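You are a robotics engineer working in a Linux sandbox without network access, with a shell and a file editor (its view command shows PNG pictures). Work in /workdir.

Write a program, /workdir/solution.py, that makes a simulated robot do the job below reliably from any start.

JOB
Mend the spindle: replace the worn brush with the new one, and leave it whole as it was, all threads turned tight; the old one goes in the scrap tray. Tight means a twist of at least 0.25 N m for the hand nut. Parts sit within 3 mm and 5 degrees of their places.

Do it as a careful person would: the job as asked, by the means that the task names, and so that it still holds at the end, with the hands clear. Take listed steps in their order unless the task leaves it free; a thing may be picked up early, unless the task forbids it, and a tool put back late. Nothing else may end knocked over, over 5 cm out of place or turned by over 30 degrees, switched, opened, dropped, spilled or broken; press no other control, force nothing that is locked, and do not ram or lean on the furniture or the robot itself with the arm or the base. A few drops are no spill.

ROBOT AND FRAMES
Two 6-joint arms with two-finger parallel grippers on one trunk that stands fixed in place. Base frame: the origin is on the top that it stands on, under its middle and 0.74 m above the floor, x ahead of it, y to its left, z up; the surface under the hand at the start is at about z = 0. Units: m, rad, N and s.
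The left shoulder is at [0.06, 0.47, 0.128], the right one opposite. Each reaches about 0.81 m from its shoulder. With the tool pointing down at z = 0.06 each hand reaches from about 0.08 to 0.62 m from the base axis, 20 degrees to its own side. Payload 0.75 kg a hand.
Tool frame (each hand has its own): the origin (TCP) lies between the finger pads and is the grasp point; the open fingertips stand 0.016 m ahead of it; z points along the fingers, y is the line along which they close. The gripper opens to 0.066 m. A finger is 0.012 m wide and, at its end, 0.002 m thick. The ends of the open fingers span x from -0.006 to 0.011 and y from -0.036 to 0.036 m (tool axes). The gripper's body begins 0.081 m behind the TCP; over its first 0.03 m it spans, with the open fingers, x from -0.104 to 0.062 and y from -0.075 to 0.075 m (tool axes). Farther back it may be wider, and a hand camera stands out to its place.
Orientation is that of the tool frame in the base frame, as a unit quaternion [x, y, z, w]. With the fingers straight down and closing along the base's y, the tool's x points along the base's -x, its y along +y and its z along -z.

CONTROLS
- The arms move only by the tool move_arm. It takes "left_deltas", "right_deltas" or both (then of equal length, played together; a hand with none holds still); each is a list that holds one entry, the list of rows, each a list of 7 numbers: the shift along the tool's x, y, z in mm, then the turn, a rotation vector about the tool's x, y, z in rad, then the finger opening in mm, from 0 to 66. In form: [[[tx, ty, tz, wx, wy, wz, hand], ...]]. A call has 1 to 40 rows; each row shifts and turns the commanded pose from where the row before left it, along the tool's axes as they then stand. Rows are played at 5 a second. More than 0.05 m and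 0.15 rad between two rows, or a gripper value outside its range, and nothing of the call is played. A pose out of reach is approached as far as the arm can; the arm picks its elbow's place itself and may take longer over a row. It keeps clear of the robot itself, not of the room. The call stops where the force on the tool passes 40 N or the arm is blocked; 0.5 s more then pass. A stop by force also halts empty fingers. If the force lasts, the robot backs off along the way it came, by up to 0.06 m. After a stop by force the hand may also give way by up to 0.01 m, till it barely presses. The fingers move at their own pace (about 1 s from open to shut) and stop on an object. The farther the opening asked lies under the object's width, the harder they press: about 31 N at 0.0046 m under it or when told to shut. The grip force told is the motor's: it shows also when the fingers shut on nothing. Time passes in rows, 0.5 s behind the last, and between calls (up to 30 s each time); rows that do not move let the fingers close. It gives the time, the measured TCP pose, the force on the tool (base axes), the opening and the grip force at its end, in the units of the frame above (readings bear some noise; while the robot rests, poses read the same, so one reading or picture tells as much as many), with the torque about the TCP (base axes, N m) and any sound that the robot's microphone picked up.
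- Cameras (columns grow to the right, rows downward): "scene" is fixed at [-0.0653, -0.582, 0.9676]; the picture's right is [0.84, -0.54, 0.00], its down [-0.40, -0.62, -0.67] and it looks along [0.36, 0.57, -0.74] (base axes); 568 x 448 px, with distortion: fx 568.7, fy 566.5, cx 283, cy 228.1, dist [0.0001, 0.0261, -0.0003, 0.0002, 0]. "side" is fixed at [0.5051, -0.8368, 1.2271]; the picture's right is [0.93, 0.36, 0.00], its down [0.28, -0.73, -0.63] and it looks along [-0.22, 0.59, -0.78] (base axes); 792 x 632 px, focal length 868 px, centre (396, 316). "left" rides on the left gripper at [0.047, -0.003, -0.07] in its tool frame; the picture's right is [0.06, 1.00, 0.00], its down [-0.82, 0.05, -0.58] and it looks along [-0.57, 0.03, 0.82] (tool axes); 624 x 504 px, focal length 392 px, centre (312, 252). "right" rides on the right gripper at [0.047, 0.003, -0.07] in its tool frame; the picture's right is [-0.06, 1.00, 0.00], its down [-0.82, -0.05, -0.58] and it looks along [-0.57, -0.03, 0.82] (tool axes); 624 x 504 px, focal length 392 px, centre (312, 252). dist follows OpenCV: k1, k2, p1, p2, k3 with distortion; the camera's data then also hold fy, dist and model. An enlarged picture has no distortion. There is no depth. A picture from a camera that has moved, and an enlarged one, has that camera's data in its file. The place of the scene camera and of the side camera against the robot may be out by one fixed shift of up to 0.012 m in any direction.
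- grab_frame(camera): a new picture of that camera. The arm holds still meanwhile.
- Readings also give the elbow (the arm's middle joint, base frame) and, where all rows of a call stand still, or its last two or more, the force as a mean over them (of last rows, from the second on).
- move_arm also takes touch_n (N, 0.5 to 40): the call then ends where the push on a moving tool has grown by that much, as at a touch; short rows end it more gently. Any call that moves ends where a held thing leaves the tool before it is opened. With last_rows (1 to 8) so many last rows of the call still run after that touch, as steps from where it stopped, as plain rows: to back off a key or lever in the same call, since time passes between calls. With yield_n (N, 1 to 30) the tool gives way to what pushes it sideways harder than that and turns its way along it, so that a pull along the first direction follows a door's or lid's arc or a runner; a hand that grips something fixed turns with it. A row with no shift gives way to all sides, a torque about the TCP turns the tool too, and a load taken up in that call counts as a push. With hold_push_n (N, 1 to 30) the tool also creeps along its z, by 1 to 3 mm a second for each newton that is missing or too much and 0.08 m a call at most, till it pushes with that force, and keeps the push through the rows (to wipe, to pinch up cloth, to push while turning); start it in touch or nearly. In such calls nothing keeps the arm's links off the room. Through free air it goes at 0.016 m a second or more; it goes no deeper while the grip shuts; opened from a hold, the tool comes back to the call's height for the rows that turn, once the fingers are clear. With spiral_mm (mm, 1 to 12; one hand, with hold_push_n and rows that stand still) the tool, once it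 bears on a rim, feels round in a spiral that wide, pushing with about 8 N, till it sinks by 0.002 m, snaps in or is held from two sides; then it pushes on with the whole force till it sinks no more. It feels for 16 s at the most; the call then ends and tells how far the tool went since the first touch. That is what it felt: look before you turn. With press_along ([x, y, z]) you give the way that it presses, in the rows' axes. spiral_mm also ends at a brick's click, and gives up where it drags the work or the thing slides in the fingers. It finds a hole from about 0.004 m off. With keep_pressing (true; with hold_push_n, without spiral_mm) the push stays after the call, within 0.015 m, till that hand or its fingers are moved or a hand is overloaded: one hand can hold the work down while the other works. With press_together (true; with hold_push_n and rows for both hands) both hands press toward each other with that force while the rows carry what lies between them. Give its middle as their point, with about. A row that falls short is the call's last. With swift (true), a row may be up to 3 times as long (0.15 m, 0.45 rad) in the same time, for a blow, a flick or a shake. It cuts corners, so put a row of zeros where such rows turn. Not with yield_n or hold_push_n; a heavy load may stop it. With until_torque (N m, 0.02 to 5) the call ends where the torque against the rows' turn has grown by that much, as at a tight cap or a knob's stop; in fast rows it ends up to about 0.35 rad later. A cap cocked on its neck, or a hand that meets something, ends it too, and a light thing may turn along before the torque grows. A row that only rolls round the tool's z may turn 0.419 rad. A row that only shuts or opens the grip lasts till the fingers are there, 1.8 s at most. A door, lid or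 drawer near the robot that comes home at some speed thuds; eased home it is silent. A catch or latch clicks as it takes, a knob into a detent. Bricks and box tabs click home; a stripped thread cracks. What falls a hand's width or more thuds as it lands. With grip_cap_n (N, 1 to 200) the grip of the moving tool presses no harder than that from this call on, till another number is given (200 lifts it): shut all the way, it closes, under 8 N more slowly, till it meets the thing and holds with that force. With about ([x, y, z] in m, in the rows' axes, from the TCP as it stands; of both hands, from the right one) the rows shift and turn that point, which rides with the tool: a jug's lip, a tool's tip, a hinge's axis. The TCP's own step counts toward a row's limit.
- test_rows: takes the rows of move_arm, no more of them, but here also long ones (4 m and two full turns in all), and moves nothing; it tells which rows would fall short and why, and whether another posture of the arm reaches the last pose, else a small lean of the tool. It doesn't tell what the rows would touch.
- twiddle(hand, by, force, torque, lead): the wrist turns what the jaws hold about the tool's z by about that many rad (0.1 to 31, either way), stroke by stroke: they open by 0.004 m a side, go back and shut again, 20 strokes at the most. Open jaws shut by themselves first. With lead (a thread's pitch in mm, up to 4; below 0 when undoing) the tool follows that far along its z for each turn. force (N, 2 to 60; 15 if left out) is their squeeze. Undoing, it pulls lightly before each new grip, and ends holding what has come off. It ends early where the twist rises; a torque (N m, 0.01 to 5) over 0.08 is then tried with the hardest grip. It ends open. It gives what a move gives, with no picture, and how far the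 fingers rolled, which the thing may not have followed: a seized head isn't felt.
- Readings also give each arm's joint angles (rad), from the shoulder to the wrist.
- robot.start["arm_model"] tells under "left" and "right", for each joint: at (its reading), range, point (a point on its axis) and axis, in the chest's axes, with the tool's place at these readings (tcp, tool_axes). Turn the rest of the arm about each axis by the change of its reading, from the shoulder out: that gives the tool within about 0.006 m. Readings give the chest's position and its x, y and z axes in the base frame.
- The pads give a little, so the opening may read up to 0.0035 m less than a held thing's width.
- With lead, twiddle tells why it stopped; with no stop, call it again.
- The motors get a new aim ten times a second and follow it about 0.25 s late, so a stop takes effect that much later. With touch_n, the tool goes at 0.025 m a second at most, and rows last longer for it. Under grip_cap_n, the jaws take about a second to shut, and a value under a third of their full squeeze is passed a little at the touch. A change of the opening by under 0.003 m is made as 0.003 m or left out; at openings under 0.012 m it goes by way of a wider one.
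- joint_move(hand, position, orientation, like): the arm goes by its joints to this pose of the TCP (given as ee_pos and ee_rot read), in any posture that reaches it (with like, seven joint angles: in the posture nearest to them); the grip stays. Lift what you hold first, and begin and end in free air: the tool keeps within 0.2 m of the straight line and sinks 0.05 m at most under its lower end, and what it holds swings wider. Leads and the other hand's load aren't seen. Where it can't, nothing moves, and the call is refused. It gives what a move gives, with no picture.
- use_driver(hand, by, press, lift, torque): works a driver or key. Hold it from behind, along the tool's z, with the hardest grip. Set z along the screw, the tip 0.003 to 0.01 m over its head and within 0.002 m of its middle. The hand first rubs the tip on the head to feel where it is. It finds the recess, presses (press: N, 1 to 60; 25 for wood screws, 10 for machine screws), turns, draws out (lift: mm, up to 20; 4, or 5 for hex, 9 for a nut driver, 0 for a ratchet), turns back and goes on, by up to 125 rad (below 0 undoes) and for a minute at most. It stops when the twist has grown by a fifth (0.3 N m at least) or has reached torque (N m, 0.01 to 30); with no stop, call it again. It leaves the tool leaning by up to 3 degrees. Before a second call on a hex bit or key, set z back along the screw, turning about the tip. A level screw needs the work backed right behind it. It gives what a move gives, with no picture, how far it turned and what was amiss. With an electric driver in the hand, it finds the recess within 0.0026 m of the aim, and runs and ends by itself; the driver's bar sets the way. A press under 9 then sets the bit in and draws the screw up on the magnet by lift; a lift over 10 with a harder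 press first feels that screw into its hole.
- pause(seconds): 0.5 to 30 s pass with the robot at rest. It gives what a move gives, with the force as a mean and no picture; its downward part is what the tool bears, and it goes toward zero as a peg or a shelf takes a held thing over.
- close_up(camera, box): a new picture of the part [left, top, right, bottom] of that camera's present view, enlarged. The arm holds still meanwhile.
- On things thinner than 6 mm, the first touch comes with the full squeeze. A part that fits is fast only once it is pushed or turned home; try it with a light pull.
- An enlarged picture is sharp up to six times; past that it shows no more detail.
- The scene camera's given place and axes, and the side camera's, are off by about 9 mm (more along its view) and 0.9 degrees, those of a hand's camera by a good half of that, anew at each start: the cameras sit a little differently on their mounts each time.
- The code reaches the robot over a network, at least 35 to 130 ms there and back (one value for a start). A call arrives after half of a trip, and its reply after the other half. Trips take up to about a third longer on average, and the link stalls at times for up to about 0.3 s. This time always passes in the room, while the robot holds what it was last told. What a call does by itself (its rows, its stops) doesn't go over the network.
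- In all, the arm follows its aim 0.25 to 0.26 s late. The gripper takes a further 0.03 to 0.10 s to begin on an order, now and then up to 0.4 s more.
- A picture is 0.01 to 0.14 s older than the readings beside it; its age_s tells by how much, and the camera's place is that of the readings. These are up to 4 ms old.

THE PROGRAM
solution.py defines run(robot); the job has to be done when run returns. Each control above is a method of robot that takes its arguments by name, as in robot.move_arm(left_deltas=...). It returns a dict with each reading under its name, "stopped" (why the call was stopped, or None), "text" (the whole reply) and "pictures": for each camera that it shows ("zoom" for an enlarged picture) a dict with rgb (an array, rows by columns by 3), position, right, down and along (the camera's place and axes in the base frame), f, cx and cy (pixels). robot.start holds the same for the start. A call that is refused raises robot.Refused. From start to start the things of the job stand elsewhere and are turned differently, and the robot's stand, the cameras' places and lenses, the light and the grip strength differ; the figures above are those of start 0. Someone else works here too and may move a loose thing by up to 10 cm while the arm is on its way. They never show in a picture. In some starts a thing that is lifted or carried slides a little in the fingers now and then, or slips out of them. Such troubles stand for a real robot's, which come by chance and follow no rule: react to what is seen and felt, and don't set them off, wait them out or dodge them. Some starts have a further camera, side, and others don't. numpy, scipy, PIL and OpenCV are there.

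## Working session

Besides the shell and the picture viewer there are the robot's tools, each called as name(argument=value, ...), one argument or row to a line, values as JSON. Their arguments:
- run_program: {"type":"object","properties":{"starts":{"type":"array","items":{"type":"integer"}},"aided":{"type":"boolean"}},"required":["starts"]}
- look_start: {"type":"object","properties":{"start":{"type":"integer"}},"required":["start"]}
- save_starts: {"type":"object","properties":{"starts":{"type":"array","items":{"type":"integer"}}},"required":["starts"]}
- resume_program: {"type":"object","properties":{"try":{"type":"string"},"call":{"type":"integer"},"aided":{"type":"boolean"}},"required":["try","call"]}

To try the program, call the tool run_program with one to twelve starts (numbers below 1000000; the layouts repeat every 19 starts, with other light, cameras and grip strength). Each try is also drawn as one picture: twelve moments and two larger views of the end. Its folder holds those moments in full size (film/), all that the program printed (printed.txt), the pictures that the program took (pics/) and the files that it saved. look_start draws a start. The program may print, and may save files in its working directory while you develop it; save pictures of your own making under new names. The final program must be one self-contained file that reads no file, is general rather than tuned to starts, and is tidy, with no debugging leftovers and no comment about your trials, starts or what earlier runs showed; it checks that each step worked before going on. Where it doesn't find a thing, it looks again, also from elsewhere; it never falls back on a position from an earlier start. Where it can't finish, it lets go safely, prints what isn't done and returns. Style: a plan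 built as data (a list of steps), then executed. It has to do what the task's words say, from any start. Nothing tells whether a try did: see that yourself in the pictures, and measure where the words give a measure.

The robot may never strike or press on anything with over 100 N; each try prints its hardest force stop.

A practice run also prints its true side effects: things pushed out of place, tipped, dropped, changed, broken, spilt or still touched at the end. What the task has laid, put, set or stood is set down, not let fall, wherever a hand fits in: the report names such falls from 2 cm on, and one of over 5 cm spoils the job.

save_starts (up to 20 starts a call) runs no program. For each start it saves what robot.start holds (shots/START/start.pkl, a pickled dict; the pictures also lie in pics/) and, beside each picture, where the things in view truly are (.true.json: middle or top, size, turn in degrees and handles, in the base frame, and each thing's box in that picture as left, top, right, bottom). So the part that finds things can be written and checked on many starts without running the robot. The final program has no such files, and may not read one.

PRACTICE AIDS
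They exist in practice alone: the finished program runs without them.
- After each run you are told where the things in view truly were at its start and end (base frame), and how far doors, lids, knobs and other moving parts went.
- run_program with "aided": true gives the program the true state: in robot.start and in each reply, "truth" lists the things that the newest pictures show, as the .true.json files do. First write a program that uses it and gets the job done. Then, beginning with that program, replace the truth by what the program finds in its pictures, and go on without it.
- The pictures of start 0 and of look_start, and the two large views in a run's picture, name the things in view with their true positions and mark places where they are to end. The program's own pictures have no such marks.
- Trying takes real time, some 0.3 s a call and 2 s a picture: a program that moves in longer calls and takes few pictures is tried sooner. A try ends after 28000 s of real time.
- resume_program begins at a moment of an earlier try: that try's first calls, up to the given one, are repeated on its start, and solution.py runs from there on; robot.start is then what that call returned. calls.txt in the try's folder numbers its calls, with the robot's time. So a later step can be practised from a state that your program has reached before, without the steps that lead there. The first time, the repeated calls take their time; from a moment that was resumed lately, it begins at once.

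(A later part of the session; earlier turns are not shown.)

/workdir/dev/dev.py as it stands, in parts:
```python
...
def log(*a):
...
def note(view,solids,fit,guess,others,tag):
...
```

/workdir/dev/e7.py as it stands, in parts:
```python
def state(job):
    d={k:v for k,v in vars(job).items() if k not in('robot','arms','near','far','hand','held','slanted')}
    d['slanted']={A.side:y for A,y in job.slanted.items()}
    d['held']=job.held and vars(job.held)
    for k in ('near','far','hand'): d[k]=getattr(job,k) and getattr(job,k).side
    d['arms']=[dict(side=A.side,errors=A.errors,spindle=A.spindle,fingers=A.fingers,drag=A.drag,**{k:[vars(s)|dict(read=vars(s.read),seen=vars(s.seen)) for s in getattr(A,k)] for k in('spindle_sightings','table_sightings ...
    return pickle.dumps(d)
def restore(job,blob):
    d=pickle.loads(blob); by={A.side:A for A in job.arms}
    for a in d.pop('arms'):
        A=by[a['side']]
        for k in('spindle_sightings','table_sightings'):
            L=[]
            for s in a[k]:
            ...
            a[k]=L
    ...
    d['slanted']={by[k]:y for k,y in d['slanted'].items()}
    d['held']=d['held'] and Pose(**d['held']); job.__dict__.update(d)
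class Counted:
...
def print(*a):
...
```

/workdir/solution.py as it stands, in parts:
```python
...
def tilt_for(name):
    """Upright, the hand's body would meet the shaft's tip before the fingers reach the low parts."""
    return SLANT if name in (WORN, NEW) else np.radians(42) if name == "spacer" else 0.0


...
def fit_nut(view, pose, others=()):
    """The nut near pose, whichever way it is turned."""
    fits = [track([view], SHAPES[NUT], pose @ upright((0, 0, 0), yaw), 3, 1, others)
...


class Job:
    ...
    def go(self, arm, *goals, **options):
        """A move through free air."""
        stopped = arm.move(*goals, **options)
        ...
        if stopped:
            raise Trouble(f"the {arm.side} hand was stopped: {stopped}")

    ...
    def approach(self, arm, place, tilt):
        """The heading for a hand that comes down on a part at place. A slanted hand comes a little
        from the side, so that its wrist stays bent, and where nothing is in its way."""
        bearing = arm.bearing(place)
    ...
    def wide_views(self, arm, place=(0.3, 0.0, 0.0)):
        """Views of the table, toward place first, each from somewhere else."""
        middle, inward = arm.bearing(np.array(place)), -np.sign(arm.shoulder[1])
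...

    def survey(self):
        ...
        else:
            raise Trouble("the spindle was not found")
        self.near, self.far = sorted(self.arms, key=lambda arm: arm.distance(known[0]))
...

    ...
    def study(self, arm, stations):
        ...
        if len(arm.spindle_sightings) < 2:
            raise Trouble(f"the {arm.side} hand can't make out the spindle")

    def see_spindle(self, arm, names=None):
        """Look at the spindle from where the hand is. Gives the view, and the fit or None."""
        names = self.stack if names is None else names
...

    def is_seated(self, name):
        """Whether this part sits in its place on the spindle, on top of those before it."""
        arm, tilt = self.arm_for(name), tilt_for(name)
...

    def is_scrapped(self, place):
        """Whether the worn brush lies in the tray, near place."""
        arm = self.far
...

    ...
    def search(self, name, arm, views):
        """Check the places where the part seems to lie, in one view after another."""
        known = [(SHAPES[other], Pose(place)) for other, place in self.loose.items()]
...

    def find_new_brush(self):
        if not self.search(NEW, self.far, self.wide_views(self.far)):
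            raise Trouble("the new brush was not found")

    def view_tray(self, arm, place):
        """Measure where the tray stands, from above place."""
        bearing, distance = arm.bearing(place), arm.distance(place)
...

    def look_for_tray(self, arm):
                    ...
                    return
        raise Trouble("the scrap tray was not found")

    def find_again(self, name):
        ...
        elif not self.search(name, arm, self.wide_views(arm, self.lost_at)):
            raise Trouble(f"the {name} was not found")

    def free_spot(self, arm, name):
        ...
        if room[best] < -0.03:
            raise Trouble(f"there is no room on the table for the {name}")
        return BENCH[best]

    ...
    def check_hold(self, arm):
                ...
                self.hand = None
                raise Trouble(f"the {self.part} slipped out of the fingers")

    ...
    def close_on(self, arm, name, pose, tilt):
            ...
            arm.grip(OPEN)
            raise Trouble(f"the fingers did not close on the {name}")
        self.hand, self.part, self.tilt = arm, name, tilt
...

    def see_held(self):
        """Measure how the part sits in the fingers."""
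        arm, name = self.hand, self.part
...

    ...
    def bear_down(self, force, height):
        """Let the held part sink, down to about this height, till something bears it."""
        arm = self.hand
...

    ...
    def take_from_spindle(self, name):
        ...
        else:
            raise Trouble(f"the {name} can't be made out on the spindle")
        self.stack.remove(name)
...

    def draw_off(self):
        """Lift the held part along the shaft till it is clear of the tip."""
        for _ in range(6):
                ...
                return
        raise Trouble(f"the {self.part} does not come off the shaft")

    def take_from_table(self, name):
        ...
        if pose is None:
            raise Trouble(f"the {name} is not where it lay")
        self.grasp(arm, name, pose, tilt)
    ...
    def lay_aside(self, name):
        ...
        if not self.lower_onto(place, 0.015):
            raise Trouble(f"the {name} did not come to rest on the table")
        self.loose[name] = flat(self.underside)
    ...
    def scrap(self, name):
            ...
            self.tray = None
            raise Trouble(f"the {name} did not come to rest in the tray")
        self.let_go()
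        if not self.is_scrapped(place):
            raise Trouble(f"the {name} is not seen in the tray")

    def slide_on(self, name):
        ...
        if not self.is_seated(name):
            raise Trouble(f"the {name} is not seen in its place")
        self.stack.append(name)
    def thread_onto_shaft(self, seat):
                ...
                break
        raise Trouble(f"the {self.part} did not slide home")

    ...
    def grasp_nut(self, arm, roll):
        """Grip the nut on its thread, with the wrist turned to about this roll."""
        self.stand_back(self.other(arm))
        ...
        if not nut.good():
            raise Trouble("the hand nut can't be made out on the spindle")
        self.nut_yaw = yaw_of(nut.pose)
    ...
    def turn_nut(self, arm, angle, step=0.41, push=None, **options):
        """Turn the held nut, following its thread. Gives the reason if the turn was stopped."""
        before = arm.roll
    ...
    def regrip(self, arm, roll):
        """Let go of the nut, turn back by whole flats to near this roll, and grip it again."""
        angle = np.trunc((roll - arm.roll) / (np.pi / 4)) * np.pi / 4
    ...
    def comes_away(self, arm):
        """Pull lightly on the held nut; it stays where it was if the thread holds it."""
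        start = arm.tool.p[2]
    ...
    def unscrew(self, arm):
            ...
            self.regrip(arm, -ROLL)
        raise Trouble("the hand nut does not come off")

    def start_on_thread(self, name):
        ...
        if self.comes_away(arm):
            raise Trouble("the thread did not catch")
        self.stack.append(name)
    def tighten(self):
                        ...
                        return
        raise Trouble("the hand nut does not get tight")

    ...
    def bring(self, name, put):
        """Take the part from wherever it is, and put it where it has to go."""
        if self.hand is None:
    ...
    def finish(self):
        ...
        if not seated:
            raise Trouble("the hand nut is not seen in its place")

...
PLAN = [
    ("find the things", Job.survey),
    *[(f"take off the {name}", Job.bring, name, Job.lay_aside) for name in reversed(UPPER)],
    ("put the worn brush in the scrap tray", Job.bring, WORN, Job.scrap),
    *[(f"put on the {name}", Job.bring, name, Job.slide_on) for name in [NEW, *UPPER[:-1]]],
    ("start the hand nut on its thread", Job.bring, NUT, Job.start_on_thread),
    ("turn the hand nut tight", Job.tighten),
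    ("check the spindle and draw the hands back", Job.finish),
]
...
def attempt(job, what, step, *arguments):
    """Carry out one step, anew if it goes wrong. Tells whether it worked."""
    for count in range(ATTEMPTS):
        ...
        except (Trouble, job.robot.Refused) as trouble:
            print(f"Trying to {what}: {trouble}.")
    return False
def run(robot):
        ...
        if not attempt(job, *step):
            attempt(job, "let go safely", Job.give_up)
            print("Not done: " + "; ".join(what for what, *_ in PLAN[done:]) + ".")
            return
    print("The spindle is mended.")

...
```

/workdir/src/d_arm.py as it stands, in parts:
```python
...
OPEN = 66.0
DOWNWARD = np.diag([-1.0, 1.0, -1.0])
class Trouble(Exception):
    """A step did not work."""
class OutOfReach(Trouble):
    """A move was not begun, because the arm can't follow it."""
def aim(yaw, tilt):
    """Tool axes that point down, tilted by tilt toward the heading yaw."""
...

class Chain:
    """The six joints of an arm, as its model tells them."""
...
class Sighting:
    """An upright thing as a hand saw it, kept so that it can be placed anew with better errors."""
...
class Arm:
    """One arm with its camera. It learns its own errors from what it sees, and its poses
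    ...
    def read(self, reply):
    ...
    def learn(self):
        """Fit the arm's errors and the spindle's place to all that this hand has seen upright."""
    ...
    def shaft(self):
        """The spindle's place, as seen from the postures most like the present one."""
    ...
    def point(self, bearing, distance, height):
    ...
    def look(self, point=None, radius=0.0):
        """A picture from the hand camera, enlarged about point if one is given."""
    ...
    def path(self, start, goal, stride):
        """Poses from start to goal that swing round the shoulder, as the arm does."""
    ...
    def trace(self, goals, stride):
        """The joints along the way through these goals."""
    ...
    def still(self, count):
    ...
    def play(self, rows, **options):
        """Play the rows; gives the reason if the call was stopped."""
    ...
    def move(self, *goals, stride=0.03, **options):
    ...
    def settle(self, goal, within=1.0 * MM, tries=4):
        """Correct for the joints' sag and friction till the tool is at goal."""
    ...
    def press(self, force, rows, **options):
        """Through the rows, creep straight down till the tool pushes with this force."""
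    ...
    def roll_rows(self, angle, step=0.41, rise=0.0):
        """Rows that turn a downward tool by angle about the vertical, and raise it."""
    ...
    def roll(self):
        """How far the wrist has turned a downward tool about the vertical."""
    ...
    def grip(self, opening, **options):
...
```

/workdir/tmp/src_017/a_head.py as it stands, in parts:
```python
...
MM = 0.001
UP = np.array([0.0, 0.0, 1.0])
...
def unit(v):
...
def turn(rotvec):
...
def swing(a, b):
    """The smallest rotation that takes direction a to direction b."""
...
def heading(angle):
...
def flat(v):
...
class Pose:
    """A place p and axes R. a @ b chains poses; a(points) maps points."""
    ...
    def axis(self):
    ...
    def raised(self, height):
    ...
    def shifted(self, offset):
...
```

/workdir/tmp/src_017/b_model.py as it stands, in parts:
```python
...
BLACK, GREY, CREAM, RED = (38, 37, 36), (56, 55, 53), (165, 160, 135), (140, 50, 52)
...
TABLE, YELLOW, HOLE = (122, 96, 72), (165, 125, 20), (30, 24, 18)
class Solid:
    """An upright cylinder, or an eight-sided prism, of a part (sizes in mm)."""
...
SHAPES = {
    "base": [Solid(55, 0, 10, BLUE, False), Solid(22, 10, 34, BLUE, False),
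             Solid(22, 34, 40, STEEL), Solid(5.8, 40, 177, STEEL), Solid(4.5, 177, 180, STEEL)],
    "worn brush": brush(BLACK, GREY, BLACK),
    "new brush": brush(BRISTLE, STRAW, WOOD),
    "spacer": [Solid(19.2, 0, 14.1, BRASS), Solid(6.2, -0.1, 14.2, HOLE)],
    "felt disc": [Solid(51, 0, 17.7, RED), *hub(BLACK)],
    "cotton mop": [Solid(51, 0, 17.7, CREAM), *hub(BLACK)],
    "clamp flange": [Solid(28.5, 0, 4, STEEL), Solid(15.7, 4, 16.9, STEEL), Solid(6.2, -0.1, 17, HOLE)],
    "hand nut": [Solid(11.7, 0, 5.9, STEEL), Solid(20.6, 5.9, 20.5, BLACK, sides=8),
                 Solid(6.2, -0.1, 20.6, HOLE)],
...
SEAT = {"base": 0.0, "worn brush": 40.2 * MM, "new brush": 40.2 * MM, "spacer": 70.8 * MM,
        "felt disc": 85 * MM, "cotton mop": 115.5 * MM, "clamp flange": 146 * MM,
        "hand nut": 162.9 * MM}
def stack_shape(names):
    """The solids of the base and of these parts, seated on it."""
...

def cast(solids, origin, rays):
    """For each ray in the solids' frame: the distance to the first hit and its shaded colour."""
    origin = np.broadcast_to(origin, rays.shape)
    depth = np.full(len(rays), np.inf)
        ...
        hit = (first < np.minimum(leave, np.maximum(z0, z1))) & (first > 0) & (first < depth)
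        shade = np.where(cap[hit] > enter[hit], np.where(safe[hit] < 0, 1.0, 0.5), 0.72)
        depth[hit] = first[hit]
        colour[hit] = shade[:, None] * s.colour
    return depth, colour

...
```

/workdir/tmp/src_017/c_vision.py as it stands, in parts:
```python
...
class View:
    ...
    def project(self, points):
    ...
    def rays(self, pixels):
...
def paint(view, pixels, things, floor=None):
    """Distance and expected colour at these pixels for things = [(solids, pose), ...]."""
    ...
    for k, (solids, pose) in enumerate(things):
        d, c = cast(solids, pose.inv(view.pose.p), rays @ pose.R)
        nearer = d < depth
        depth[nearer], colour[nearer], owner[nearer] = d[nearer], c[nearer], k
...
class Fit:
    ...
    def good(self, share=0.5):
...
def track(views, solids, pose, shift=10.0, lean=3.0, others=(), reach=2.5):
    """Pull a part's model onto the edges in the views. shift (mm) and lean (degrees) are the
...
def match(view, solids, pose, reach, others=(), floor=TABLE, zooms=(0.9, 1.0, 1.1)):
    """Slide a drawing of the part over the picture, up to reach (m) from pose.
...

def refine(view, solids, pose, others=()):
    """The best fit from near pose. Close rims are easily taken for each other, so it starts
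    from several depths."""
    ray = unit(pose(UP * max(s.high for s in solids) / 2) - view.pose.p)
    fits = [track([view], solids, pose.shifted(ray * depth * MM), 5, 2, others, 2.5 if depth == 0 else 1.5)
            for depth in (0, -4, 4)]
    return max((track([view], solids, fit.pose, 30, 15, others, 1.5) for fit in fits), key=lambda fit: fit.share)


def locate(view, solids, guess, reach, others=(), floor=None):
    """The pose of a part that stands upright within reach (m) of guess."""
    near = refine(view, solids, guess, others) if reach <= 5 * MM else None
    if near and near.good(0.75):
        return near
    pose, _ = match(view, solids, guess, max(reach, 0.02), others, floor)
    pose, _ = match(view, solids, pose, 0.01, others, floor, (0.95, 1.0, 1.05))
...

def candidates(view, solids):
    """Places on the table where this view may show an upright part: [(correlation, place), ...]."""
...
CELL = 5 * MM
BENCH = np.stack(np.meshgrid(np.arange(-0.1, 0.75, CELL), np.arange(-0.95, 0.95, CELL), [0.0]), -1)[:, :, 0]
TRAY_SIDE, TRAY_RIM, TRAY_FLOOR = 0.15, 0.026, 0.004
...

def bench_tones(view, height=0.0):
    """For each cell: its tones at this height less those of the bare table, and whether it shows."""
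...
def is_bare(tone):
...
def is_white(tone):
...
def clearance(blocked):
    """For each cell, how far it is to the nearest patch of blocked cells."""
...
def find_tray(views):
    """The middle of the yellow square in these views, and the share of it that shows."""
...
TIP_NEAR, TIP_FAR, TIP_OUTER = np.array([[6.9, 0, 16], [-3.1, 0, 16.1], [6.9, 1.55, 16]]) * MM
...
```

View /workdir/tmp/a.jpg

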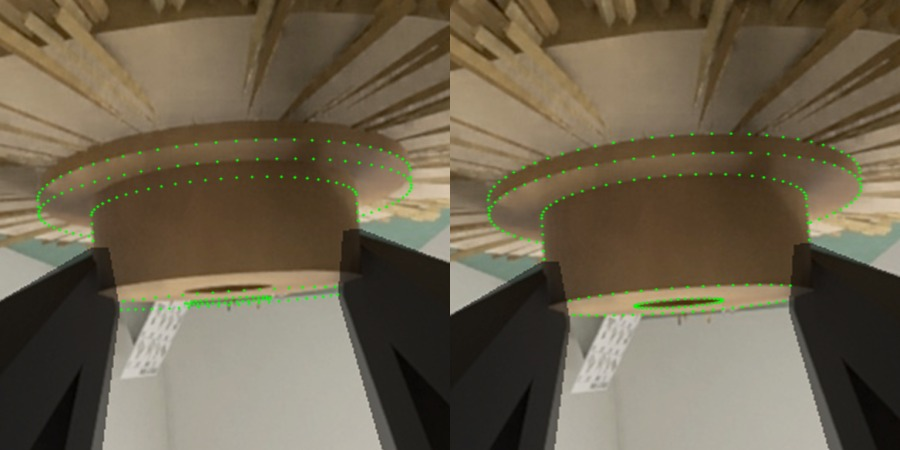

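```bash
cd /workdir && cp -r src tmp/src_018 && python3 - <<'E'
p='src/b_model.py'; s=open(p).read()
s=s.replace('''def cast(solids, origin, rays):
    """For each ray in the solids' frame: the distance to the first hit and its shaded colour."""
''','''def cast(solids, origin, rays, up):
    """For each ray in the solids' frame: the distance to the first hit, and its colour lit from up."""
''')
s=s.replace('''        shade = np.where(cap[hit] > enter[hit], np.where(safe[hit] < 0, 1.0, 0.5), 0.72)
        depth[hit] = first[hit]
        colour[hit] = shade[:, None] * s.colour
''','''        outward = unit((origin[hit] + first[hit, None] * rays[hit])[:, :2])
        lit = np.where(cap[hit] > enter[hit], -np.sign(safe[hit]) * up[2], outward @ up[:2])
        depth[hit] = first[hit]
        colour[hit] = (0.73 + 0.26 * lit[:, None]) * s.colour
''')
open(p,'w').write(s)

p='src/c_vision.py'; s=open(p).read()
s=s.replace("rays @ pose.R)\n        nearer","rays @ pose.R, UP @ pose.R)\n        nearer")
a=s.index('def refine'); b=s.index('def locate')
s=s[:a]+'''def refine(view, solids, pose, others=()):
    """The best fit from near pose. Close rims are easily taken for each other, so it starts
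    from several depths and heights."""
    ray = unit(pose(UP * max(s.high for s in solids) / 2) - view.pose.p)
    fits = []
    for depth, height in [(0, 0), (4, 0), (-4, 0), (2, -2), (8, -2), (-2, -3), (2, 2), (8, 1)]:
        fit = track([view], solids, pose.shifted(ray * depth * MM).raised(height * MM), 5, 2, others,
                    1.5 if fits else 2.5)
        fits.append(track([view], solids, fit.pose, 30, 15, others, 1.5))
        if len(fits) >= 3 and any(fit.good(0.85) for fit in fits):
            break
    return max(fits, key=lambda fit: fit.share)


'''+s[b:]
s=s.replace('''def candidates(view, solids):''','''def identify(view, solids, guesses, reach, others):
    """In which of these poses a part lies, within reach (m). Gives the fit and how alike the colours are."""
    rough = sorted((match(view, solids, guess, reach, others) for guess in guesses), key=lambda item: -item[1])
    fits = [locate(view, solids, pose, 0.01, others, TABLE) for pose, _ in rough[:4]]
    return max(((fit, match(view, solids, fit.pose, 0, others, zooms=(1.0,))[1]) for fit in fits),
               key=lambda item: item[0].share + item[1])


def candidates(view, solids):''')
s=s.replace('''def bench_tones(''','''def cell_of(points):
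    """The index of the cells under these points."""
    index = np.round((points - BENCH[0, 0]) / CELL).astype(int)
    return np.clip(index[..., 1], 0, BENCH.shape[0] - 1), np.clip(index[..., 0], 0, BENCH.shape[1] - 1)


def bench_tones(''')
open(p,'w').write(s)

p='src/d_arm.py'; s=open(p).read()
s=s.replace('''class Chain:''','''def lattice(*spans):
    return np.stack(np.meshgrid(*spans), -1).reshape(-1, 3) * MM


# Points on the outside of the open hand, in tool axes: fingers, camera, body and wrist.
HAND = np.vstack([lattice([-3, 7], [-35, 35], [16, 5]), lattice([-12, 19], [-45, -33, 33, 45], [-33]),
                  lattice([32, 62], [-15, 15], [-66]),
                  lattice(np.linspace(-104, 62, 12), np.linspace(-75, 75, 11), [-81, -111]),
                  lattice([-45, 0, 45], [-45, -15, 15, 45], [-140, -170, -200, -230])])


class Chain:''')
open(p,'w').write(s)
E
cat > src/e_job.py <<'E'


# ---------------------------------------------------------------- how parts lie and are held

NUT, WORN, NEW = "hand nut", "worn brush", "new brush"
UPPER = ["spacer", "felt disc", "cotton mop", "clamp flange", NUT]
SLANT = np.radians(52)          # the tilt of a hand that grips far below the shaft's tip
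LEAN_BACK = SLANT - np.pi / 2   # between these two tilts a held part turns by a quarter
TIP = 180 * MM                  # the height of the shaft's tip
STEP = 161 * MM                 # the height of the step under its thread
CARRY = 232 * MM                # a hand at this height carries any part over the tip
PITCH = 1.75 * MM
THREAD = 6.1 * PITCH            # how far the nut travels on its thread
ROLL = 2.8                      # how far the wrist may turn either way
TIGHT = 0.65                    # N m as read: well over what is asked, whatever the wrist's friction
LEAFLET = 0.27                  # the height of the leaflet
POST = [Solid(50, 0, 60, GREY), Solid(30, 0, 900, GREY)]
FOOT = [Solid(105, 0, 20, BLACK), Solid(70, 0, 150, BLACK)]

# For each part: the height on it that the fingertips reach down to, and its width there.
HOLDS = {name: (tips * MM, width * MM) for name, tips, width in [
    (NUT, 4, 38), ("clamp flange", 6, 31.4), ("cotton mop", 19.5, 36.2), ("felt disc", 19.5, 36.2),
    ("spacer", 2.5, 38.4), (WORN, 18, 36.2), (NEW, 18, 36.2)]}


def height_of(name):
    return max(s.high for s in SHAPES[name])


def radius_of(name):
    return max(s.radius for s in SHAPES[name])


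def middle_of(name):
    """The point on a part's axis at which it is held."""
    return UP * (HOLDS[name][0] + height_of(name)) / 2


def tilt_for(name):
    """Upright, the hand's body would meet the shaft's tip before the fingers reach the low parts."""
    return SLANT if name in (WORN, NEW) else np.radians(42) if name == "spacer" else 0.0


def yaw_of(pose):
    return np.arctan2(pose.R[1, 0], pose.R[0, 0])


def upright(place, yaw=0.0):
    return Pose(place, turn(UP * yaw))


def way_up(pose):
    """1 for a part that stands, 0 for one on its side, -1 for one upside down."""
    return int(pose.axis[2] / 0.7)


def rests(name):
    """The poses in which a part can lie over the origin."""
    poses = [Pose()]
    if name != "spacer":
        poses += [Pose(UP * height_of(name), turn([np.pi, 0, 0]))]
    if name in (NUT, "spacer"):
        side = Pose(UP * HOLDS[name][1] / 2, turn([0, np.pi / 2, 0])) @ upright(-middle_of(name), np.pi / 8)
        poses += [upright((0, 0, 0), yaw) @ side for yaw in np.arange(16) * np.pi / 8]
    return poses


def footing(name, pose):
    """A frame under a part, from which it is gripped as if it stood upright there."""
    if way_up(pose) == 1:
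        return pose
    if way_up(pose) == -1:
        return upright(pose(UP * height_of(name)), yaw_of(pose))
    return upright(pose(middle_of(name)) - UP * HOLDS[name][1] / 2, np.arctan2(pose.axis[1], pose.axis[0]))


def aligned(name, pose, yaw):
    """The heading nearest to yaw at which the fingers close squarely on the part."""
    if way_up(pose) == 0:
        return yaw + (yaw_of(footing(name, pose)) - yaw + np.pi / 2) % np.pi - np.pi / 2
    return yaw + (yaw_of(pose) - yaw) % (np.pi / 4) - np.pi / 8 if name == NUT else yaw


def grip_pose(name, pose, yaw, tilt):
    """The tool's pose for gripping a part that lies at pose."""
    foot, R = footing(name, pose), aim(yaw, tilt)
    ahead = 4 * MM * np.sign(tilt) if tilt else 0.0 if name == NUT else -2 * MM
    height = HOLDS[name][0] - min((R @ TIP_NEAR)[2], (R @ TIP_FAR)[2])
    return Pose(foot.p, swing(UP, foot.axis)) @ Pose(UP * height - ahead * heading(yaw), R)


def view_pose(place, height, yaw, tilt, back=None):
    """The tool's pose from which its camera has a good view of a thing at place."""
    back = 0.02 + 0.1 * np.sin(tilt) if back is None else back
    return Pose(flat(place) - back * heading(yaw) + UP * height, aim(yaw, tilt))


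def lifted(pose, height):
    """The tool's pose at this height over pose. A hand that leans back has to straighten up."""
    R = swing(pose.axis, -UP) @ pose.R if pose.R[2, 0] > 0.4 else pose.R
    return Pose(flat(pose.p) + UP * height, R)


def fit_nut(view, pose, others=()):
    """The nut near pose, whichever way it is turned."""
    fits = [track([view], SHAPES[NUT], pose @ upright((0, 0, 0), yaw), 3, 1, others)
            for yaw in np.radians([0, 15, 30])]
    return max(fits, key=lambda fit: fit.count)


def hindrance(arm, way, relief):
    """How much a way down strains the arm's joints, or takes the hand into the things of the relief."""
    high = lifted(way[0], max(CARRY, way[0].p[2]))
    try:
        joints = arm.trace([high, *way], 0.05)[len(arm.path(arm.tool, high, 0.05)):]
    except OutOfReach:
        return np.inf
    strain = np.r_[0, 0.35 - np.abs(joints[:, 4]), joints[:, 2] - 2.65, 0.55 - joints[:, 2]].max()
    points = np.vstack([pose(HAND) for pose in way])
    return 10 * strain + np.clip((relief[cell_of(points)] - points[:, 2]) / (2 * MM), 0, 5).sum()


def cheapest(options, extra):
    """Of options = [(cost, choice), ...] the choice whose cost plus extra(choice) is least, or None."""
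    least, best = np.inf, None
    for cost, choice in sorted(options, key=lambda option: option[0]):
        if cost >= least:
            break
        total = cost + extra(choice)
        if total < least:
            least, best = total, choice
    return best


# ---------------------------------------------------------------- the job

class Job:
    def __init__(self, robot):
        self.robot = robot
        self.arms = [Arm(robot, "left"), Arm(robot, "right")]
        self.near = self.far = None     # the arms, by how near the spindle is to them
        self.stack = [WORN, *UPPER]     # the parts on the spindle, from the bottom
        self.loose = {}                 # the poses of the parts that lie about
        self.tray = None                # the middle of the scrap tray
        self.bare, self.white = np.zeros((2, *BENCH.shape[:2]), bool)
        self.hand = self.part = None    # the arm that holds a part, and which part
        self.held = self.width = None   # its pose in the tool's frame, and the fingers' opening on it
        self.yaw = self.tilt = None     # the heading and tilt of the hand at work
        self.last_place = None          # where the part in work was last known to be
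        self.slanted = {}               # each arm's heading for slanted work at the spindle
        self.nut_yaw = self.nut_rise = 0.0

    def other(self, arm):
        return self.arms[arm is self.arms[0]]

    def arm_for(self, name):
        return self.far if name in (WORN, NEW) else self.near

    # ---- what stands in the way

    def things(self, arm):
        """The spindle and the loose parts, as solids and poses."""
        return [(stack_shape(self.stack), Pose(arm.spindle)),
                *[(SHAPES[name], pose) for name, pose in self.loose.items()]]

    def leaflet_room(self):
        return clearance(self.white & ~self.bare)

    def relief(self, things):
        """How high these things, the robot, the tray and the leaflet stand over each cell of the table."""
        heights = LEAFLET * (self.leaflet_room() < 0.01)
        if self.tray is not None:
            rim = np.abs(np.linalg.norm(BENCH - self.tray, axis=-1) - 0.6 * TRAY_SIDE) < 0.02
            heights = np.maximum(heights, TRAY_RIM * rim)
        for solids, pose in [*things, (POST, Pose()), *[(FOOT, Pose(flat(arm.shoulder))) for arm in self.arms]]:
            away = np.linalg.norm(BENCH - flat(pose.p), axis=-1)
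            for s in solids:
                heights = np.maximum(heights, (pose.p[2] + s.high) * (away < s.radius + 5 * MM))
        return heights

    # ---- moving about

    def go(self, arm, *goals, **options):
        """A move through free air."""
        stopped = arm.move(*goals, **options)
        self.check_hold(arm)
        if stopped:
            raise Trouble(f"the {arm.side} hand was stopped: {stopped}")

    def travel(self, arm, goal):
        """Up to carrying height, round on the inner side, clear of the leaflet, and to goal."""
        tool = arm.tool
        if np.linalg.norm(flat(goal.p - tool.p)) < 0.02 and tool.p[2] > goal.p[2]:
            return self.go(arm, goal)
        first, last = (lifted(pose, max(CARRY, pose.p[2])) for pose in (tool, goal))
        start, end = arm.bearing(tool.p), arm.bearing(goal.p)
        if abs(end - start) < 0.2:
            return self.go(arm, first, last, goal)
        inner, room = min(arm.distance(tool.p), arm.distance(goal.p), 0.45), self.leaflet_room()
        while inner > 0.24 and min(room[cell_of(arm.point(b, inner, 0))] for b in np.linspace(start, end, 20)) < 0.1:
            inner -= 0.02
        top = CARRY + 0.015
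        self.go(arm, first, Pose(arm.point(start, inner, max(top, min(tool.p[2], goal.p[2]))), first.R),
                Pose(arm.point(end, inner, max(top, goal.p[2])), last.R), last, goal)

    def stand_back(self, arm):
        if arm.distance(arm.tool.p) > 0.25:
            bearing = arm.bearing(arm.tool.p)
            self.travel(arm, Pose(arm.point(bearing, 0.2, 0.33), aim(bearing, 0)))

    def approach(self, arm, place, tilt):
        """The heading for a hand that comes down on a part at place. A slanted hand comes a little
        from the side, so that its wrist stays bent, and where nothing is in its way."""
        bearing = arm.bearing(place)
        if not tilt:
            return bearing
        at_spindle = np.linalg.norm(flat(place - arm.spindle)) < 0.03
        if at_spindle and arm in self.slanted:
            return self.slanted[arm]
        relief = self.relief([] if at_spindle else self.things(arm))
        yaw = cheapest([(abs(offset - 0.05), bearing + offset) for offset in np.arange(-8, 9) * 0.15],
                       lambda yaw: hindrance(arm, [Pose(place + 0.03 * UP, aim(yaw, tilt))], relief))
        if yaw is None:
            raise OutOfReach(f"the {arm.side} hand can't reach {np.round(place, 2)}")
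        if at_spindle:
            self.slanted[arm] = yaw
        return yaw

    def face_spindle(self, arm, height, tilt, back=None):
        """Put the hand where its camera has a good view of the spindle."""
        lowest = arm.spindle + UP * SEAT["spacer" if arm is self.near else WORN]
        self.yaw = self.approach(arm, lowest, tilt if tilt > 0.5 else 0.0)
        self.travel(arm, view_pose(arm.spindle, height, self.yaw, tilt, back))

    def look_down(self, arm, place):
        """Put the hand where its camera sees place from high above, past the fingers."""
        bearing, distance = arm.bearing(place), arm.distance(place)
        reach = np.clip(distance - 0.1, 0.2, 0.45)
        tilt = max(-0.3, np.arctan2(distance - reach + 0.047, 0.35 - place[2]) - 0.4)
        self.travel(arm, Pose(arm.point(bearing, reach, 0.3), aim(bearing, tilt)))

    # ---- finding things

    def overlook(self, arm, bearing, tilt):
        """A wide view from the drawn-in hand. It adds to the map of where the table is bare, and
        where something white, like the leaflet, stands."""
        self.travel(arm, Pose(arm.point(bearing, 0.2, 0.33), aim(bearing, tilt)))
        view = arm.look()
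        if arm.spindle_sightings:
            tone, shown = bench_tones(view)
            self.bare |= shown & is_bare(tone)
            self.white |= shown & is_white(tone)
        return view

    def wide_views(self, arm, place=(0.3, 0.0, 0.0)):
        """Views of the table, toward place first, each from somewhere else."""
        middle, inward = arm.bearing(np.array(place)), -np.sign(arm.shoulder[1])
        for offset, tilt in [(0, 0), (-0.5, -0.2), (0.5, -0.2), (0, -0.3), (-1, 0), (1, 0), (0, 0.3), (-1.6, -0.2)]:
            if abs(middle + inward * offset) < 2:
                try:
                    yield self.overlook(arm, middle + inward * offset, tilt)
                except OutOfReach:
                    continue

    def survey(self):
        """Find the spindle and let both arms learn their errors on it; find the other things."""
        solids = stack_shape(self.stack)
        for views in zip(*(self.wide_views(arm) for arm in self.arms)):
            for arm, view in zip(self.arms, views):
                found = candidates(view, solids)
                if not arm.spindle_sightings and found and found[0][0] > 0.6:
                    arm.spindle = found[0][1]
            known = [arm.spindle for arm in self.arms if arm.spindle is not None]
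            if known:
                break
        else:
            raise Trouble("the spindle was not found")
        self.near, self.far = sorted(self.arms, key=lambda arm: arm.distance(known[0]))
        for arm in self.arms:
            arm.spindle = known[0] if arm.spindle is None else arm.spindle
        self.study(self.far, [(0.3, 0.3, 0.25), (0.2, SLANT, 0.13), (0.12, SLANT, 0.11), (0.215, SLANT, 0.07)])
        if NEW not in self.loose and not self.search(NEW, self.far, (0.3, 0.0, 0.0)):
            raise Trouble("the new brush was not found")
        self.look_for_tray()
        self.stand_back(self.far)
        slant = tilt_for("spacer")
        self.study(self.near, [(0.29, 0, 0.06), (0.2, slant, 0.1), (0.14, slant, 0.11)])
        for bearing in np.sign(self.near.shoulder[1]) * np.array([-0.4, 0.1, 0.6, 1.1]):
            self.overlook(self.near, bearing, -0.2)

    def study(self, arm, stations):
        for station in stations:
            self.face_spindle(arm, *station)
            self.see_spindle(arm)
        if len(arm.spindle_sightings) < 2:
            raise Trouble(f"the {arm.side} hand can't make out the spindle")

    def see_spindle(self, arm, names=None):
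        """Look at the spindle from where the hand is. Gives the view, and the fit or None."""
        names = self.stack if names is None else names
        reach = (0.05, 0.02, 0.01, 0.005)[min(3, len(arm.spindle_sightings))]
        middle = SEAT[names[-1]] if names else 40 * MM
        guess = upright(arm.spindle, self.nut_yaw)
        view = arm.look(guess(UP * middle), 0.07 + reach)
        fit = locate(view, stack_shape(names), guess, reach)
        if not fit.good() or fit.pose.axis[2] < 0.98 or np.linalg.norm(fit.pose.p - guess.p) > reach + 0.015:
            return view, None
        arm.spindle_sightings.append(Sighting(arm, fit, middle))
        arm.learn()
        return view, fit

    def is_seated(self, name):
        """Whether this part sits in its place on the spindle, on top of those before it."""
        arm, tilt = self.arm_for(name), tilt_for(name)
        below = [n for n in self.stack if n != name]
        self.stand_back(self.other(arm))
        self.face_spindle(arm, SEAT[name] + 0.075 if tilt else CARRY, tilt)
        view, fit = self.see_spindle(arm, below + [name])
        base = fit.pose if fit else Pose(arm.shaft())
        seat, others = base.raised(SEAT[name]), [(stack_shape(below), base)]
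        part = fit_nut(view, seat, others) if name == NUT else track([view], SHAPES[name], seat, 3, 1, others, 1.5)
        return part.good(0.55) and np.linalg.norm(part.pose.p - arm.shaft() - UP * SEAT[name]) < 4 * MM

    def see_tray(self, place):
        """Measure where the tray stands, from above place."""
        self.look_down(self.far, place)
        middle, share = find_tray([self.far.look()])
        self.tray = middle if share > 0.35 else None

    def look_for_tray(self):
        for view in self.wide_views(self.far):
            place, share = find_tray([view])
            if share > 0.25:
                self.see_tray(place)
                if self.tray is not None:
                    return
        raise Trouble("the scrap tray was not found")

    def is_scrapped(self, place):
        """Whether the worn brush lies in the tray, near place."""
        self.see_tray(place)
        fit = locate(self.far.look(place, 0.12), SHAPES[WORN], Pose(place), 0.04, floor=YELLOW)
        return (self.tray is not None and fit.good()
                and np.linalg.norm(fit.pose.p - self.tray - UP * TRAY_FLOOR) < 0.04)

    def see_loose(self, arm, name, place, reach, expected=None):
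        """Look for a part within reach of place, however it lies. Gives its pose or None."""
        view = arm.look(place + UP * height_of(name) / 2, radius_of(name) + 0.01 + reach)
        fit = expected and locate(view, SHAPES[name], expected, reach, floor=TABLE)
        if not fit or not fit.good(0.7):
            guesses = [rest.shifted(place) for rest in rests(name)]
            fit, likeness = identify(view, SHAPES[name], guesses, reach, self.things(arm))
            if likeness < 0.6:
                return None
        if name == NUT and way_up(fit.pose):
            fit = fit_nut(view, fit.pose)
        pose = fit.pose
        if not fit.good(0.55) or footing(name, pose).p[2] < place[2] - 0.025:
            return None
        if pose.axis[2] > 0.997 and abs(pose.p[2]) < 0.012:
            arm.table_sightings.append(Sighting(arm, fit, height_of(name)))
            arm.learn()
            pose = upright(arm.table_sightings[-1].place(arm.errors), yaw_of(pose))
        return pose

    def search(self, name, arm, toward):
        """Check the places where the part seems to lie, in one view after another."""
        self.stand_back(self.other(arm))
        checked = []
        for view in self.wide_views(arm, toward):
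            for score, place in candidates(view, SHAPES[name]):
                taken = paint(view, view.project(place + UP * height_of(name) / 2)[None], self.things(arm))[2][0] >= 0
                if (score < 0.5 or taken or self.leaflet_room()[cell_of(place)] < 0.01 or arm.distance(place) > 0.8
                        or any(np.linalg.norm(place - spot) < 0.03 for spot in checked)):
                    continue
                checked.append(place)
                self.look_down(arm, place)
                pose = self.see_loose(arm, name, place, 0.04)
                if pose:
                    self.loose[name] = pose
                    return True
        return False

    def search_spindle(self, name):
        """Whether a part that was lost there has slid home, hangs on the shaft or lies on the others."""
        arm = self.arm_for(name)
        if self.is_seated(name):
            self.stack.append(name)
            return True
        self.look_down(arm, arm.spindle + UP * SEAT[name])
        pose = (self.see_loose(arm, name, arm.spindle + UP * max(STEP, SEAT[name]), 0.02)
                or self.see_loose(arm, name, arm.spindle + UP * SEAT[name], 0.05))
        if pose is None:
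            return False
        rise = pose.p[2] - SEAT[name]
        on_shaft = way_up(pose) == 1 and np.linalg.norm(flat(pose.p - arm.shaft())) < 6 * MM
        if on_shaft and rise < (THREAD if name == NUT else 0) + 4 * MM:
            self.stack.append(name)
            self.nut_rise = np.clip(rise, 0, THREAD)
        else:
            self.loose[name] = pose
        return True

    def find_again(self, name):
        own = self.arm_for(name)
        if np.linalg.norm(flat(self.last_place - own.spindle)) < 0.1 and self.search_spindle(name):
            return
        if not any(self.search(name, arm, self.last_place) for arm in (own, self.other(own))):
            raise Trouble(f"the {name} was not found")

    def free_spot(self, arm, name, roomy):
        """A place on the bare table, out of the way, where this arm can lay the part down and
        its own arm can take it again. A slanted hand needs a roomy one."""
        own = self.arm_for(name)
        offsets = BENCH - flat(own.shoulder)
        distance, bearing = np.linalg.norm(offsets, axis=-1), np.arctan2(offsets[..., 1], offsets[..., 0])
        room = np.min([clearance(~self.bare) - radius_of(name) - 0.05, self.leaflet_room() - 0.14,
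                       np.linalg.norm(BENCH - arm.spindle, axis=-1) - 0.21,
                       distance - (0.32 if roomy else 0.24), 0.5 - distance,
                       0.55 + 0.15 * np.sin(self.tilt) - np.linalg.norm(BENCH - flat(arm.shoulder), axis=-1)], 0)
        for other, pose in self.loose.items():
            apart = max(radius_of(name) + radius_of(other) + 0.035, 0.15 if roomy else 0.1)
            room = np.minimum(room, np.linalg.norm(BENCH - flat(pose.p), axis=-1) - apart)
        cost = np.abs(bearing - own.bearing(own.spindle)) + 4 * distance - 100 * np.minimum(room, 0)
        best = np.unravel_index(cost.argmin(), cost.shape)
        if room[best] < -0.05:
            raise Trouble(f"there is no room on the table for the {name}")
        return BENCH[best]

    # ---- holding things

    def check_hold(self, arm):
        if arm is self.hand:
            self.last_place = self.underside
            if arm.opening < self.width - 6 * MM:
                self.hand = None
                raise Trouble(f"the {self.part} slipped out of the fingers")

    def grasp(self, arm, name, pose, tilt):
        """Close the fingers on the part that lies at pose."""
        self.yaw = aligned(name, pose, self.yaw)
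        goal = grip_pose(name, pose, self.yaw, tilt)
        arm.fingers = OPEN
        self.go(arm, goal.shifted(0.025 * UP - 0.04 * np.sin(tilt) * heading(self.yaw)), goal.shifted(0.025 * UP))
        self.go(arm, goal.shifted(0.01 * UP))
        self.go(arm, goal.shifted(0.002 * UP))
        arm.settle(goal, 1.5 * MM, 2)
        self.close_on(arm, name, pose, tilt)

    def close_on(self, arm, name, pose, tilt):
        arm.grip(0)
        if abs(arm.opening - HOLDS[name][1]) > 4 * MM:
            arm.grip(OPEN)
            raise Trouble(f"the fingers did not close on the {name}")
        self.hand, self.part, self.tilt, self.width = arm, name, tilt, arm.opening
        self.held = arm.tool.inv @ pose
        self.held.p[1] -= self.held(middle_of(name))[1]

    def see_held(self):
        """Measure how the part sits in the fingers."""
        arm, name = self.hand, self.part
        guess = arm.tool @ self.held
        view = arm.look(guess(UP * height_of(name)), radius_of(name) + 0.01)
        fit = locate(view, SHAPES[name], guess, 4 * MM)
        if fit.good(0.55) and np.linalg.norm(fit.pose.p - guess.p) < 0.02:
            self.held = arm.tool.inv @ fit.pose

    def carrying(self, place):
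        """The tool's pose that has the held part level, with its underside at place."""
        R = aim(self.yaw, self.tilt)
        R = swing(footing(self.part, Pose(R=R) @ self.held).axis, UP) @ R
        return Pose(place - footing(self.part, Pose(R=R) @ self.held).p, R)

    @property
    def underside(self):
        return footing(self.part, self.hand.tool @ self.held).p

    def carry(self, place, above, slant=None):
        """Carry the held part to this height above place, heading as suits a hand with this slant."""
        self.yaw = self.approach(self.hand, place, slant or self.tilt)
        self.travel(self.hand, self.carrying(place + above * UP))

    def let_go(self):
        arm, self.hand = self.hand, None
        arm.grip(OPEN)
        self.go(arm, arm.tool.shifted(0.025 * UP))

    def lower_onto(self, place, slack):
        """Set the held part down at place, by feel. Tells whether it came to rest there."""
        self.go(self.hand, self.carrying(place + 0.015 * UP))
        self.bear_down(4, place[2])
        return abs(self.underside[2] - place[2]) < slack

    def bear_down(self, force, height):
        """Let the held part sink, down to about this height, till something bears it."""
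        arm = self.hand
        for _ in range(12):
            before = self.underside[2]
            arm.press(force, arm.still(int(np.clip((before - height) / (2.5 * MM), 5, 20))))
            self.check_hold(arm)
            if before - self.underside[2] < 1.5 * MM or self.underside[2] < height - 0.015:
                return

    # ---- taking parts

    def take_from_spindle(self, name):
        arm = self.arm_for(name)
        if name == NUT:
            self.unscrew(arm)
        elif self.is_seated(name):
            self.grasp(arm, name, upright(arm.shaft() + UP * SEAT[name]), tilt_for(name))
        else:
            raise Trouble(f"the {name} can't be made out on the spindle")
        self.stack.remove(name)
        self.draw_off()
        self.see_held()

    def draw_off(self):
        """Lift the held part along the shaft till it is clear of the tip."""
        for _ in range(6):
            self.go(self.hand, self.carrying(flat(self.hand.shaft()) + UP * (TIP + 0.016)), stride=0.012)
            if self.underside[2] > TIP + 0.008:
                return
        raise Trouble(f"the {self.part} does not come off the shaft")

    def choose_grip(self, name, pose):
        """How to take a part that lies at pose: the arm, its heading and its tilt. Where that is not the
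        grip that the work needs, also the tilt at which to lay it down again, else None."""
        own, place, options = self.arm_for(name), footing(name, pose).p, []
        for arm in self.arms:
            bearing = arm.bearing(place)
            for yaw in {round(aligned(name, pose, bearing + k * 0.15), 4) for k in range(-16, 17)}:
                for tilt in {tilt_for(name), 0.0, SLANT, LEAN_BACK}:
                    cost, after = 4 if arm is own else 8, tilt
                    if way_up(pose) == 1 and tilt == tilt_for(name) and arm is own:
                        cost, after = 0, None
                    elif way_up(pose) < 1 and tilt in (SLANT, LEAN_BACK):
                        if way_up(pose) == -1 or tilt * heading(yaw) @ pose.axis < 0:
                            cost, after = cost - 4, SLANT + LEAN_BACK - tilt
                    options.append((cost + abs(yaw - bearing - 0.05), (arm, yaw, tilt, after)))
        reliefs = {arm: self.relief(self.things(arm)) for arm in self.arms}

        def extra(choice):
            arm, yaw, tilt, _ = choice
            way = [view_pose(place, place[2] + 0.1, yaw, tilt), grip_pose(name, pose, yaw, tilt)]
            return hindrance(arm, way, reliefs[arm])

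        choice = cheapest(options, extra)
        if choice is None or way_up(pose) < 1 and name not in (NUT, "spacer"):
            raise Trouble(f"the {name} lies where the hands can't get hold of it")
        return choice

    def take_from_table(self, name):
        """Take a loose part. One that lies awkwardly is first moved, and turned upright."""
        for _ in range(6):
            expected = self.loose.pop(name)
            place = self.last_place = footing(name, expected).p
            choice = arm, self.yaw, tilt, after = self.choose_grip(name, expected)
            self.stand_back(self.other(arm))
            self.travel(arm, view_pose(place, place[2] + 0.1, self.yaw, tilt))
            pose = self.see_loose(arm, name, place, 0.02, expected)
            if pose is None:
                raise Trouble(f"the {name} is not where it lay")
            if pose.axis @ expected.axis < 0.9:
                self.loose[name] = pose
                continue
            self.grasp(arm, name, pose, tilt)
            self.go(arm, arm.tool.shifted(0.04 * UP))
            if after is None:
                return
            self.tilt = after
            self.lay_aside(name)
        raise Trouble(f"the {name} can't be brought upright")

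    # ---- putting parts

    def lay_aside(self, name):
        arm = self.hand
        lying = way_up(Pose(R=aim(0, self.tilt)) @ self.held) < 1
        place = self.free_spot(arm, name, lying or self.tilt or tilt_for(name))
        self.carry(place, 0.04, SLANT if lying else None)
        if not self.lower_onto(place, 0.015):
            self.bare &= np.linalg.norm(BENCH - place, axis=-1) > 0.03
            raise Trouble(f"the {name} did not come to rest on the table")
        self.loose[name] = (arm.tool @ self.held).shifted(-UP * self.underside[2])
        self.let_go()

    def scrap(self, name):
        place = self.tray + UP * TRAY_FLOOR
        self.carry(place, 0.06)
        if not self.lower_onto(place, 0.012):
            self.tray = None
            raise Trouble(f"the {name} did not come to rest in the tray")
        self.let_go()
        if not self.is_scrapped(place):
            raise Trouble(f"the {name} is not seen in the tray")

    def slide_on(self, name):
        self.carry(self.hand.spindle, TIP + 0.025)
        self.thread_onto_shaft(SEAT[name])
        self.let_go()
        if not self.is_seated(name):
            raise Trouble(f"the {name} is not seen in its place")
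        self.stack.append(name)

    def enters(self, ahead, left):
        """Lower the held part over the shaft's tip, this far (mm) off its middle. Tells whether the tip went in."""
        target = flat(self.hand.shaft()) + turn(UP * self.yaw) @ [ahead, left, 0] * MM
        for above in (13, 9, 5, 2, -8):
            height = max(min(TIP + above * MM, self.underside[2] - 2 * MM), TIP - 8 * MM)
            self.go(self.hand, self.carrying(target + UP * height))
            if self.underside[2] < TIP - 3.5 * MM:
                return True
        self.draw_off()
        self.see_held()
        return False

    def thread_onto_shaft(self, seat):
        """Find the shaft's tip with the held part's hole, and let it sink to the height seat.
        Where it catches on the step under the thread, feel round."""
        arm = self.hand
        self.see_held()
        if not any(self.enters(*offset) for offset in [(0, 0), (-1.5, 0), (1.5, 0), (-3, 0), (3, 0), (0, 2), (0, -2)]):
            raise Trouble(f"the {self.part} does not go onto the shaft")
        for _ in range(4):
            self.bear_down(5, seat)
            if self.underside[2] < seat + 3 * MM:
                return
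            arm.press(8, arm.still(3), spiral_mm=3)
            self.check_hold(arm)
        raise Trouble(f"the {self.part} did not slide home")

    # ---- the nut

    def grasp_nut(self, arm, roll):
        """Grip the nut on its thread, with the wrist turned to about this roll."""
        self.stand_back(self.other(arm))
        self.face_spindle(arm, CARRY, 0.0)
        for share in (0.5, 1):
            self.yaw = arm.bearing(arm.spindle) + share * roll
            self.go(arm, Pose(arm.spindle + UP * CARRY, aim(self.yaw, 0)))
            view, fit = self.see_spindle(arm)
        nut = fit_nut(view, (fit.pose if fit else Pose(arm.shaft())).raised(SEAT[NUT] + self.nut_rise))
        if not nut.good():
            raise Trouble("the hand nut can't be made out on the spindle")
        self.nut_yaw = yaw_of(nut.pose)
        self.grasp(arm, NUT, self.nut_pose(arm), 0.0)

    def nut_pose(self, arm):
        return upright(arm.shaft() + UP * (SEAT[NUT] + self.nut_rise), self.nut_yaw)

    def turn_nut(self, arm, angle, step=0.41, push=None, **options):
        """Turn the held nut, following its thread. Gives the reason if the turn was stopped."""
        before = arm.roll
        rows = arm.roll_rows(angle, step, PITCH * angle / (2 * np.pi))
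        stopped = arm.press(push, rows, **options) if push else arm.play(rows, **options)
        self.nut_rise = np.clip(self.nut_rise + PITCH * (arm.roll - before) / (2 * np.pi), 0, THREAD)
        self.nut_yaw += arm.roll - before
        self.yaw = arm.bearing(arm.spindle) + arm.roll
        return stopped

    def regrip(self, arm, roll):
        """Let go of the nut, turn back by whole flats to near this roll, and grip it again."""
        angle = np.trunc((roll - arm.roll) / (np.pi / 4)) * np.pi / 4
        self.yaw = yaw_of(Pose(R=arm.tool.R @ DOWNWARD)) + angle
        arm.grip(52)
        arm.play(arm.roll_rows(angle))
        arm.settle(grip_pose(NUT, self.nut_pose(arm), self.yaw, 0.0), 1.2 * MM, 2)
        self.close_on(arm, NUT, self.nut_pose(arm), 0.0)

    def comes_away(self, arm):
        """Pull lightly on the held nut; it stays where it was if the thread holds it."""
        start = arm.tool.p[2]
        for pulls in (1, 2):
            arm.play([[0, 0, -5, 0, 0, 0, 0]] * 2)
            self.check_hold(arm)
            if arm.tool.p[2] - start < (2.5 * MM, 9 * MM)[pulls - 1]:
                arm.play([[0, 0, 4.5 * pulls, 0, 0, 0, 0]] * 2)
                return False
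        return True

    def unscrew(self, arm):
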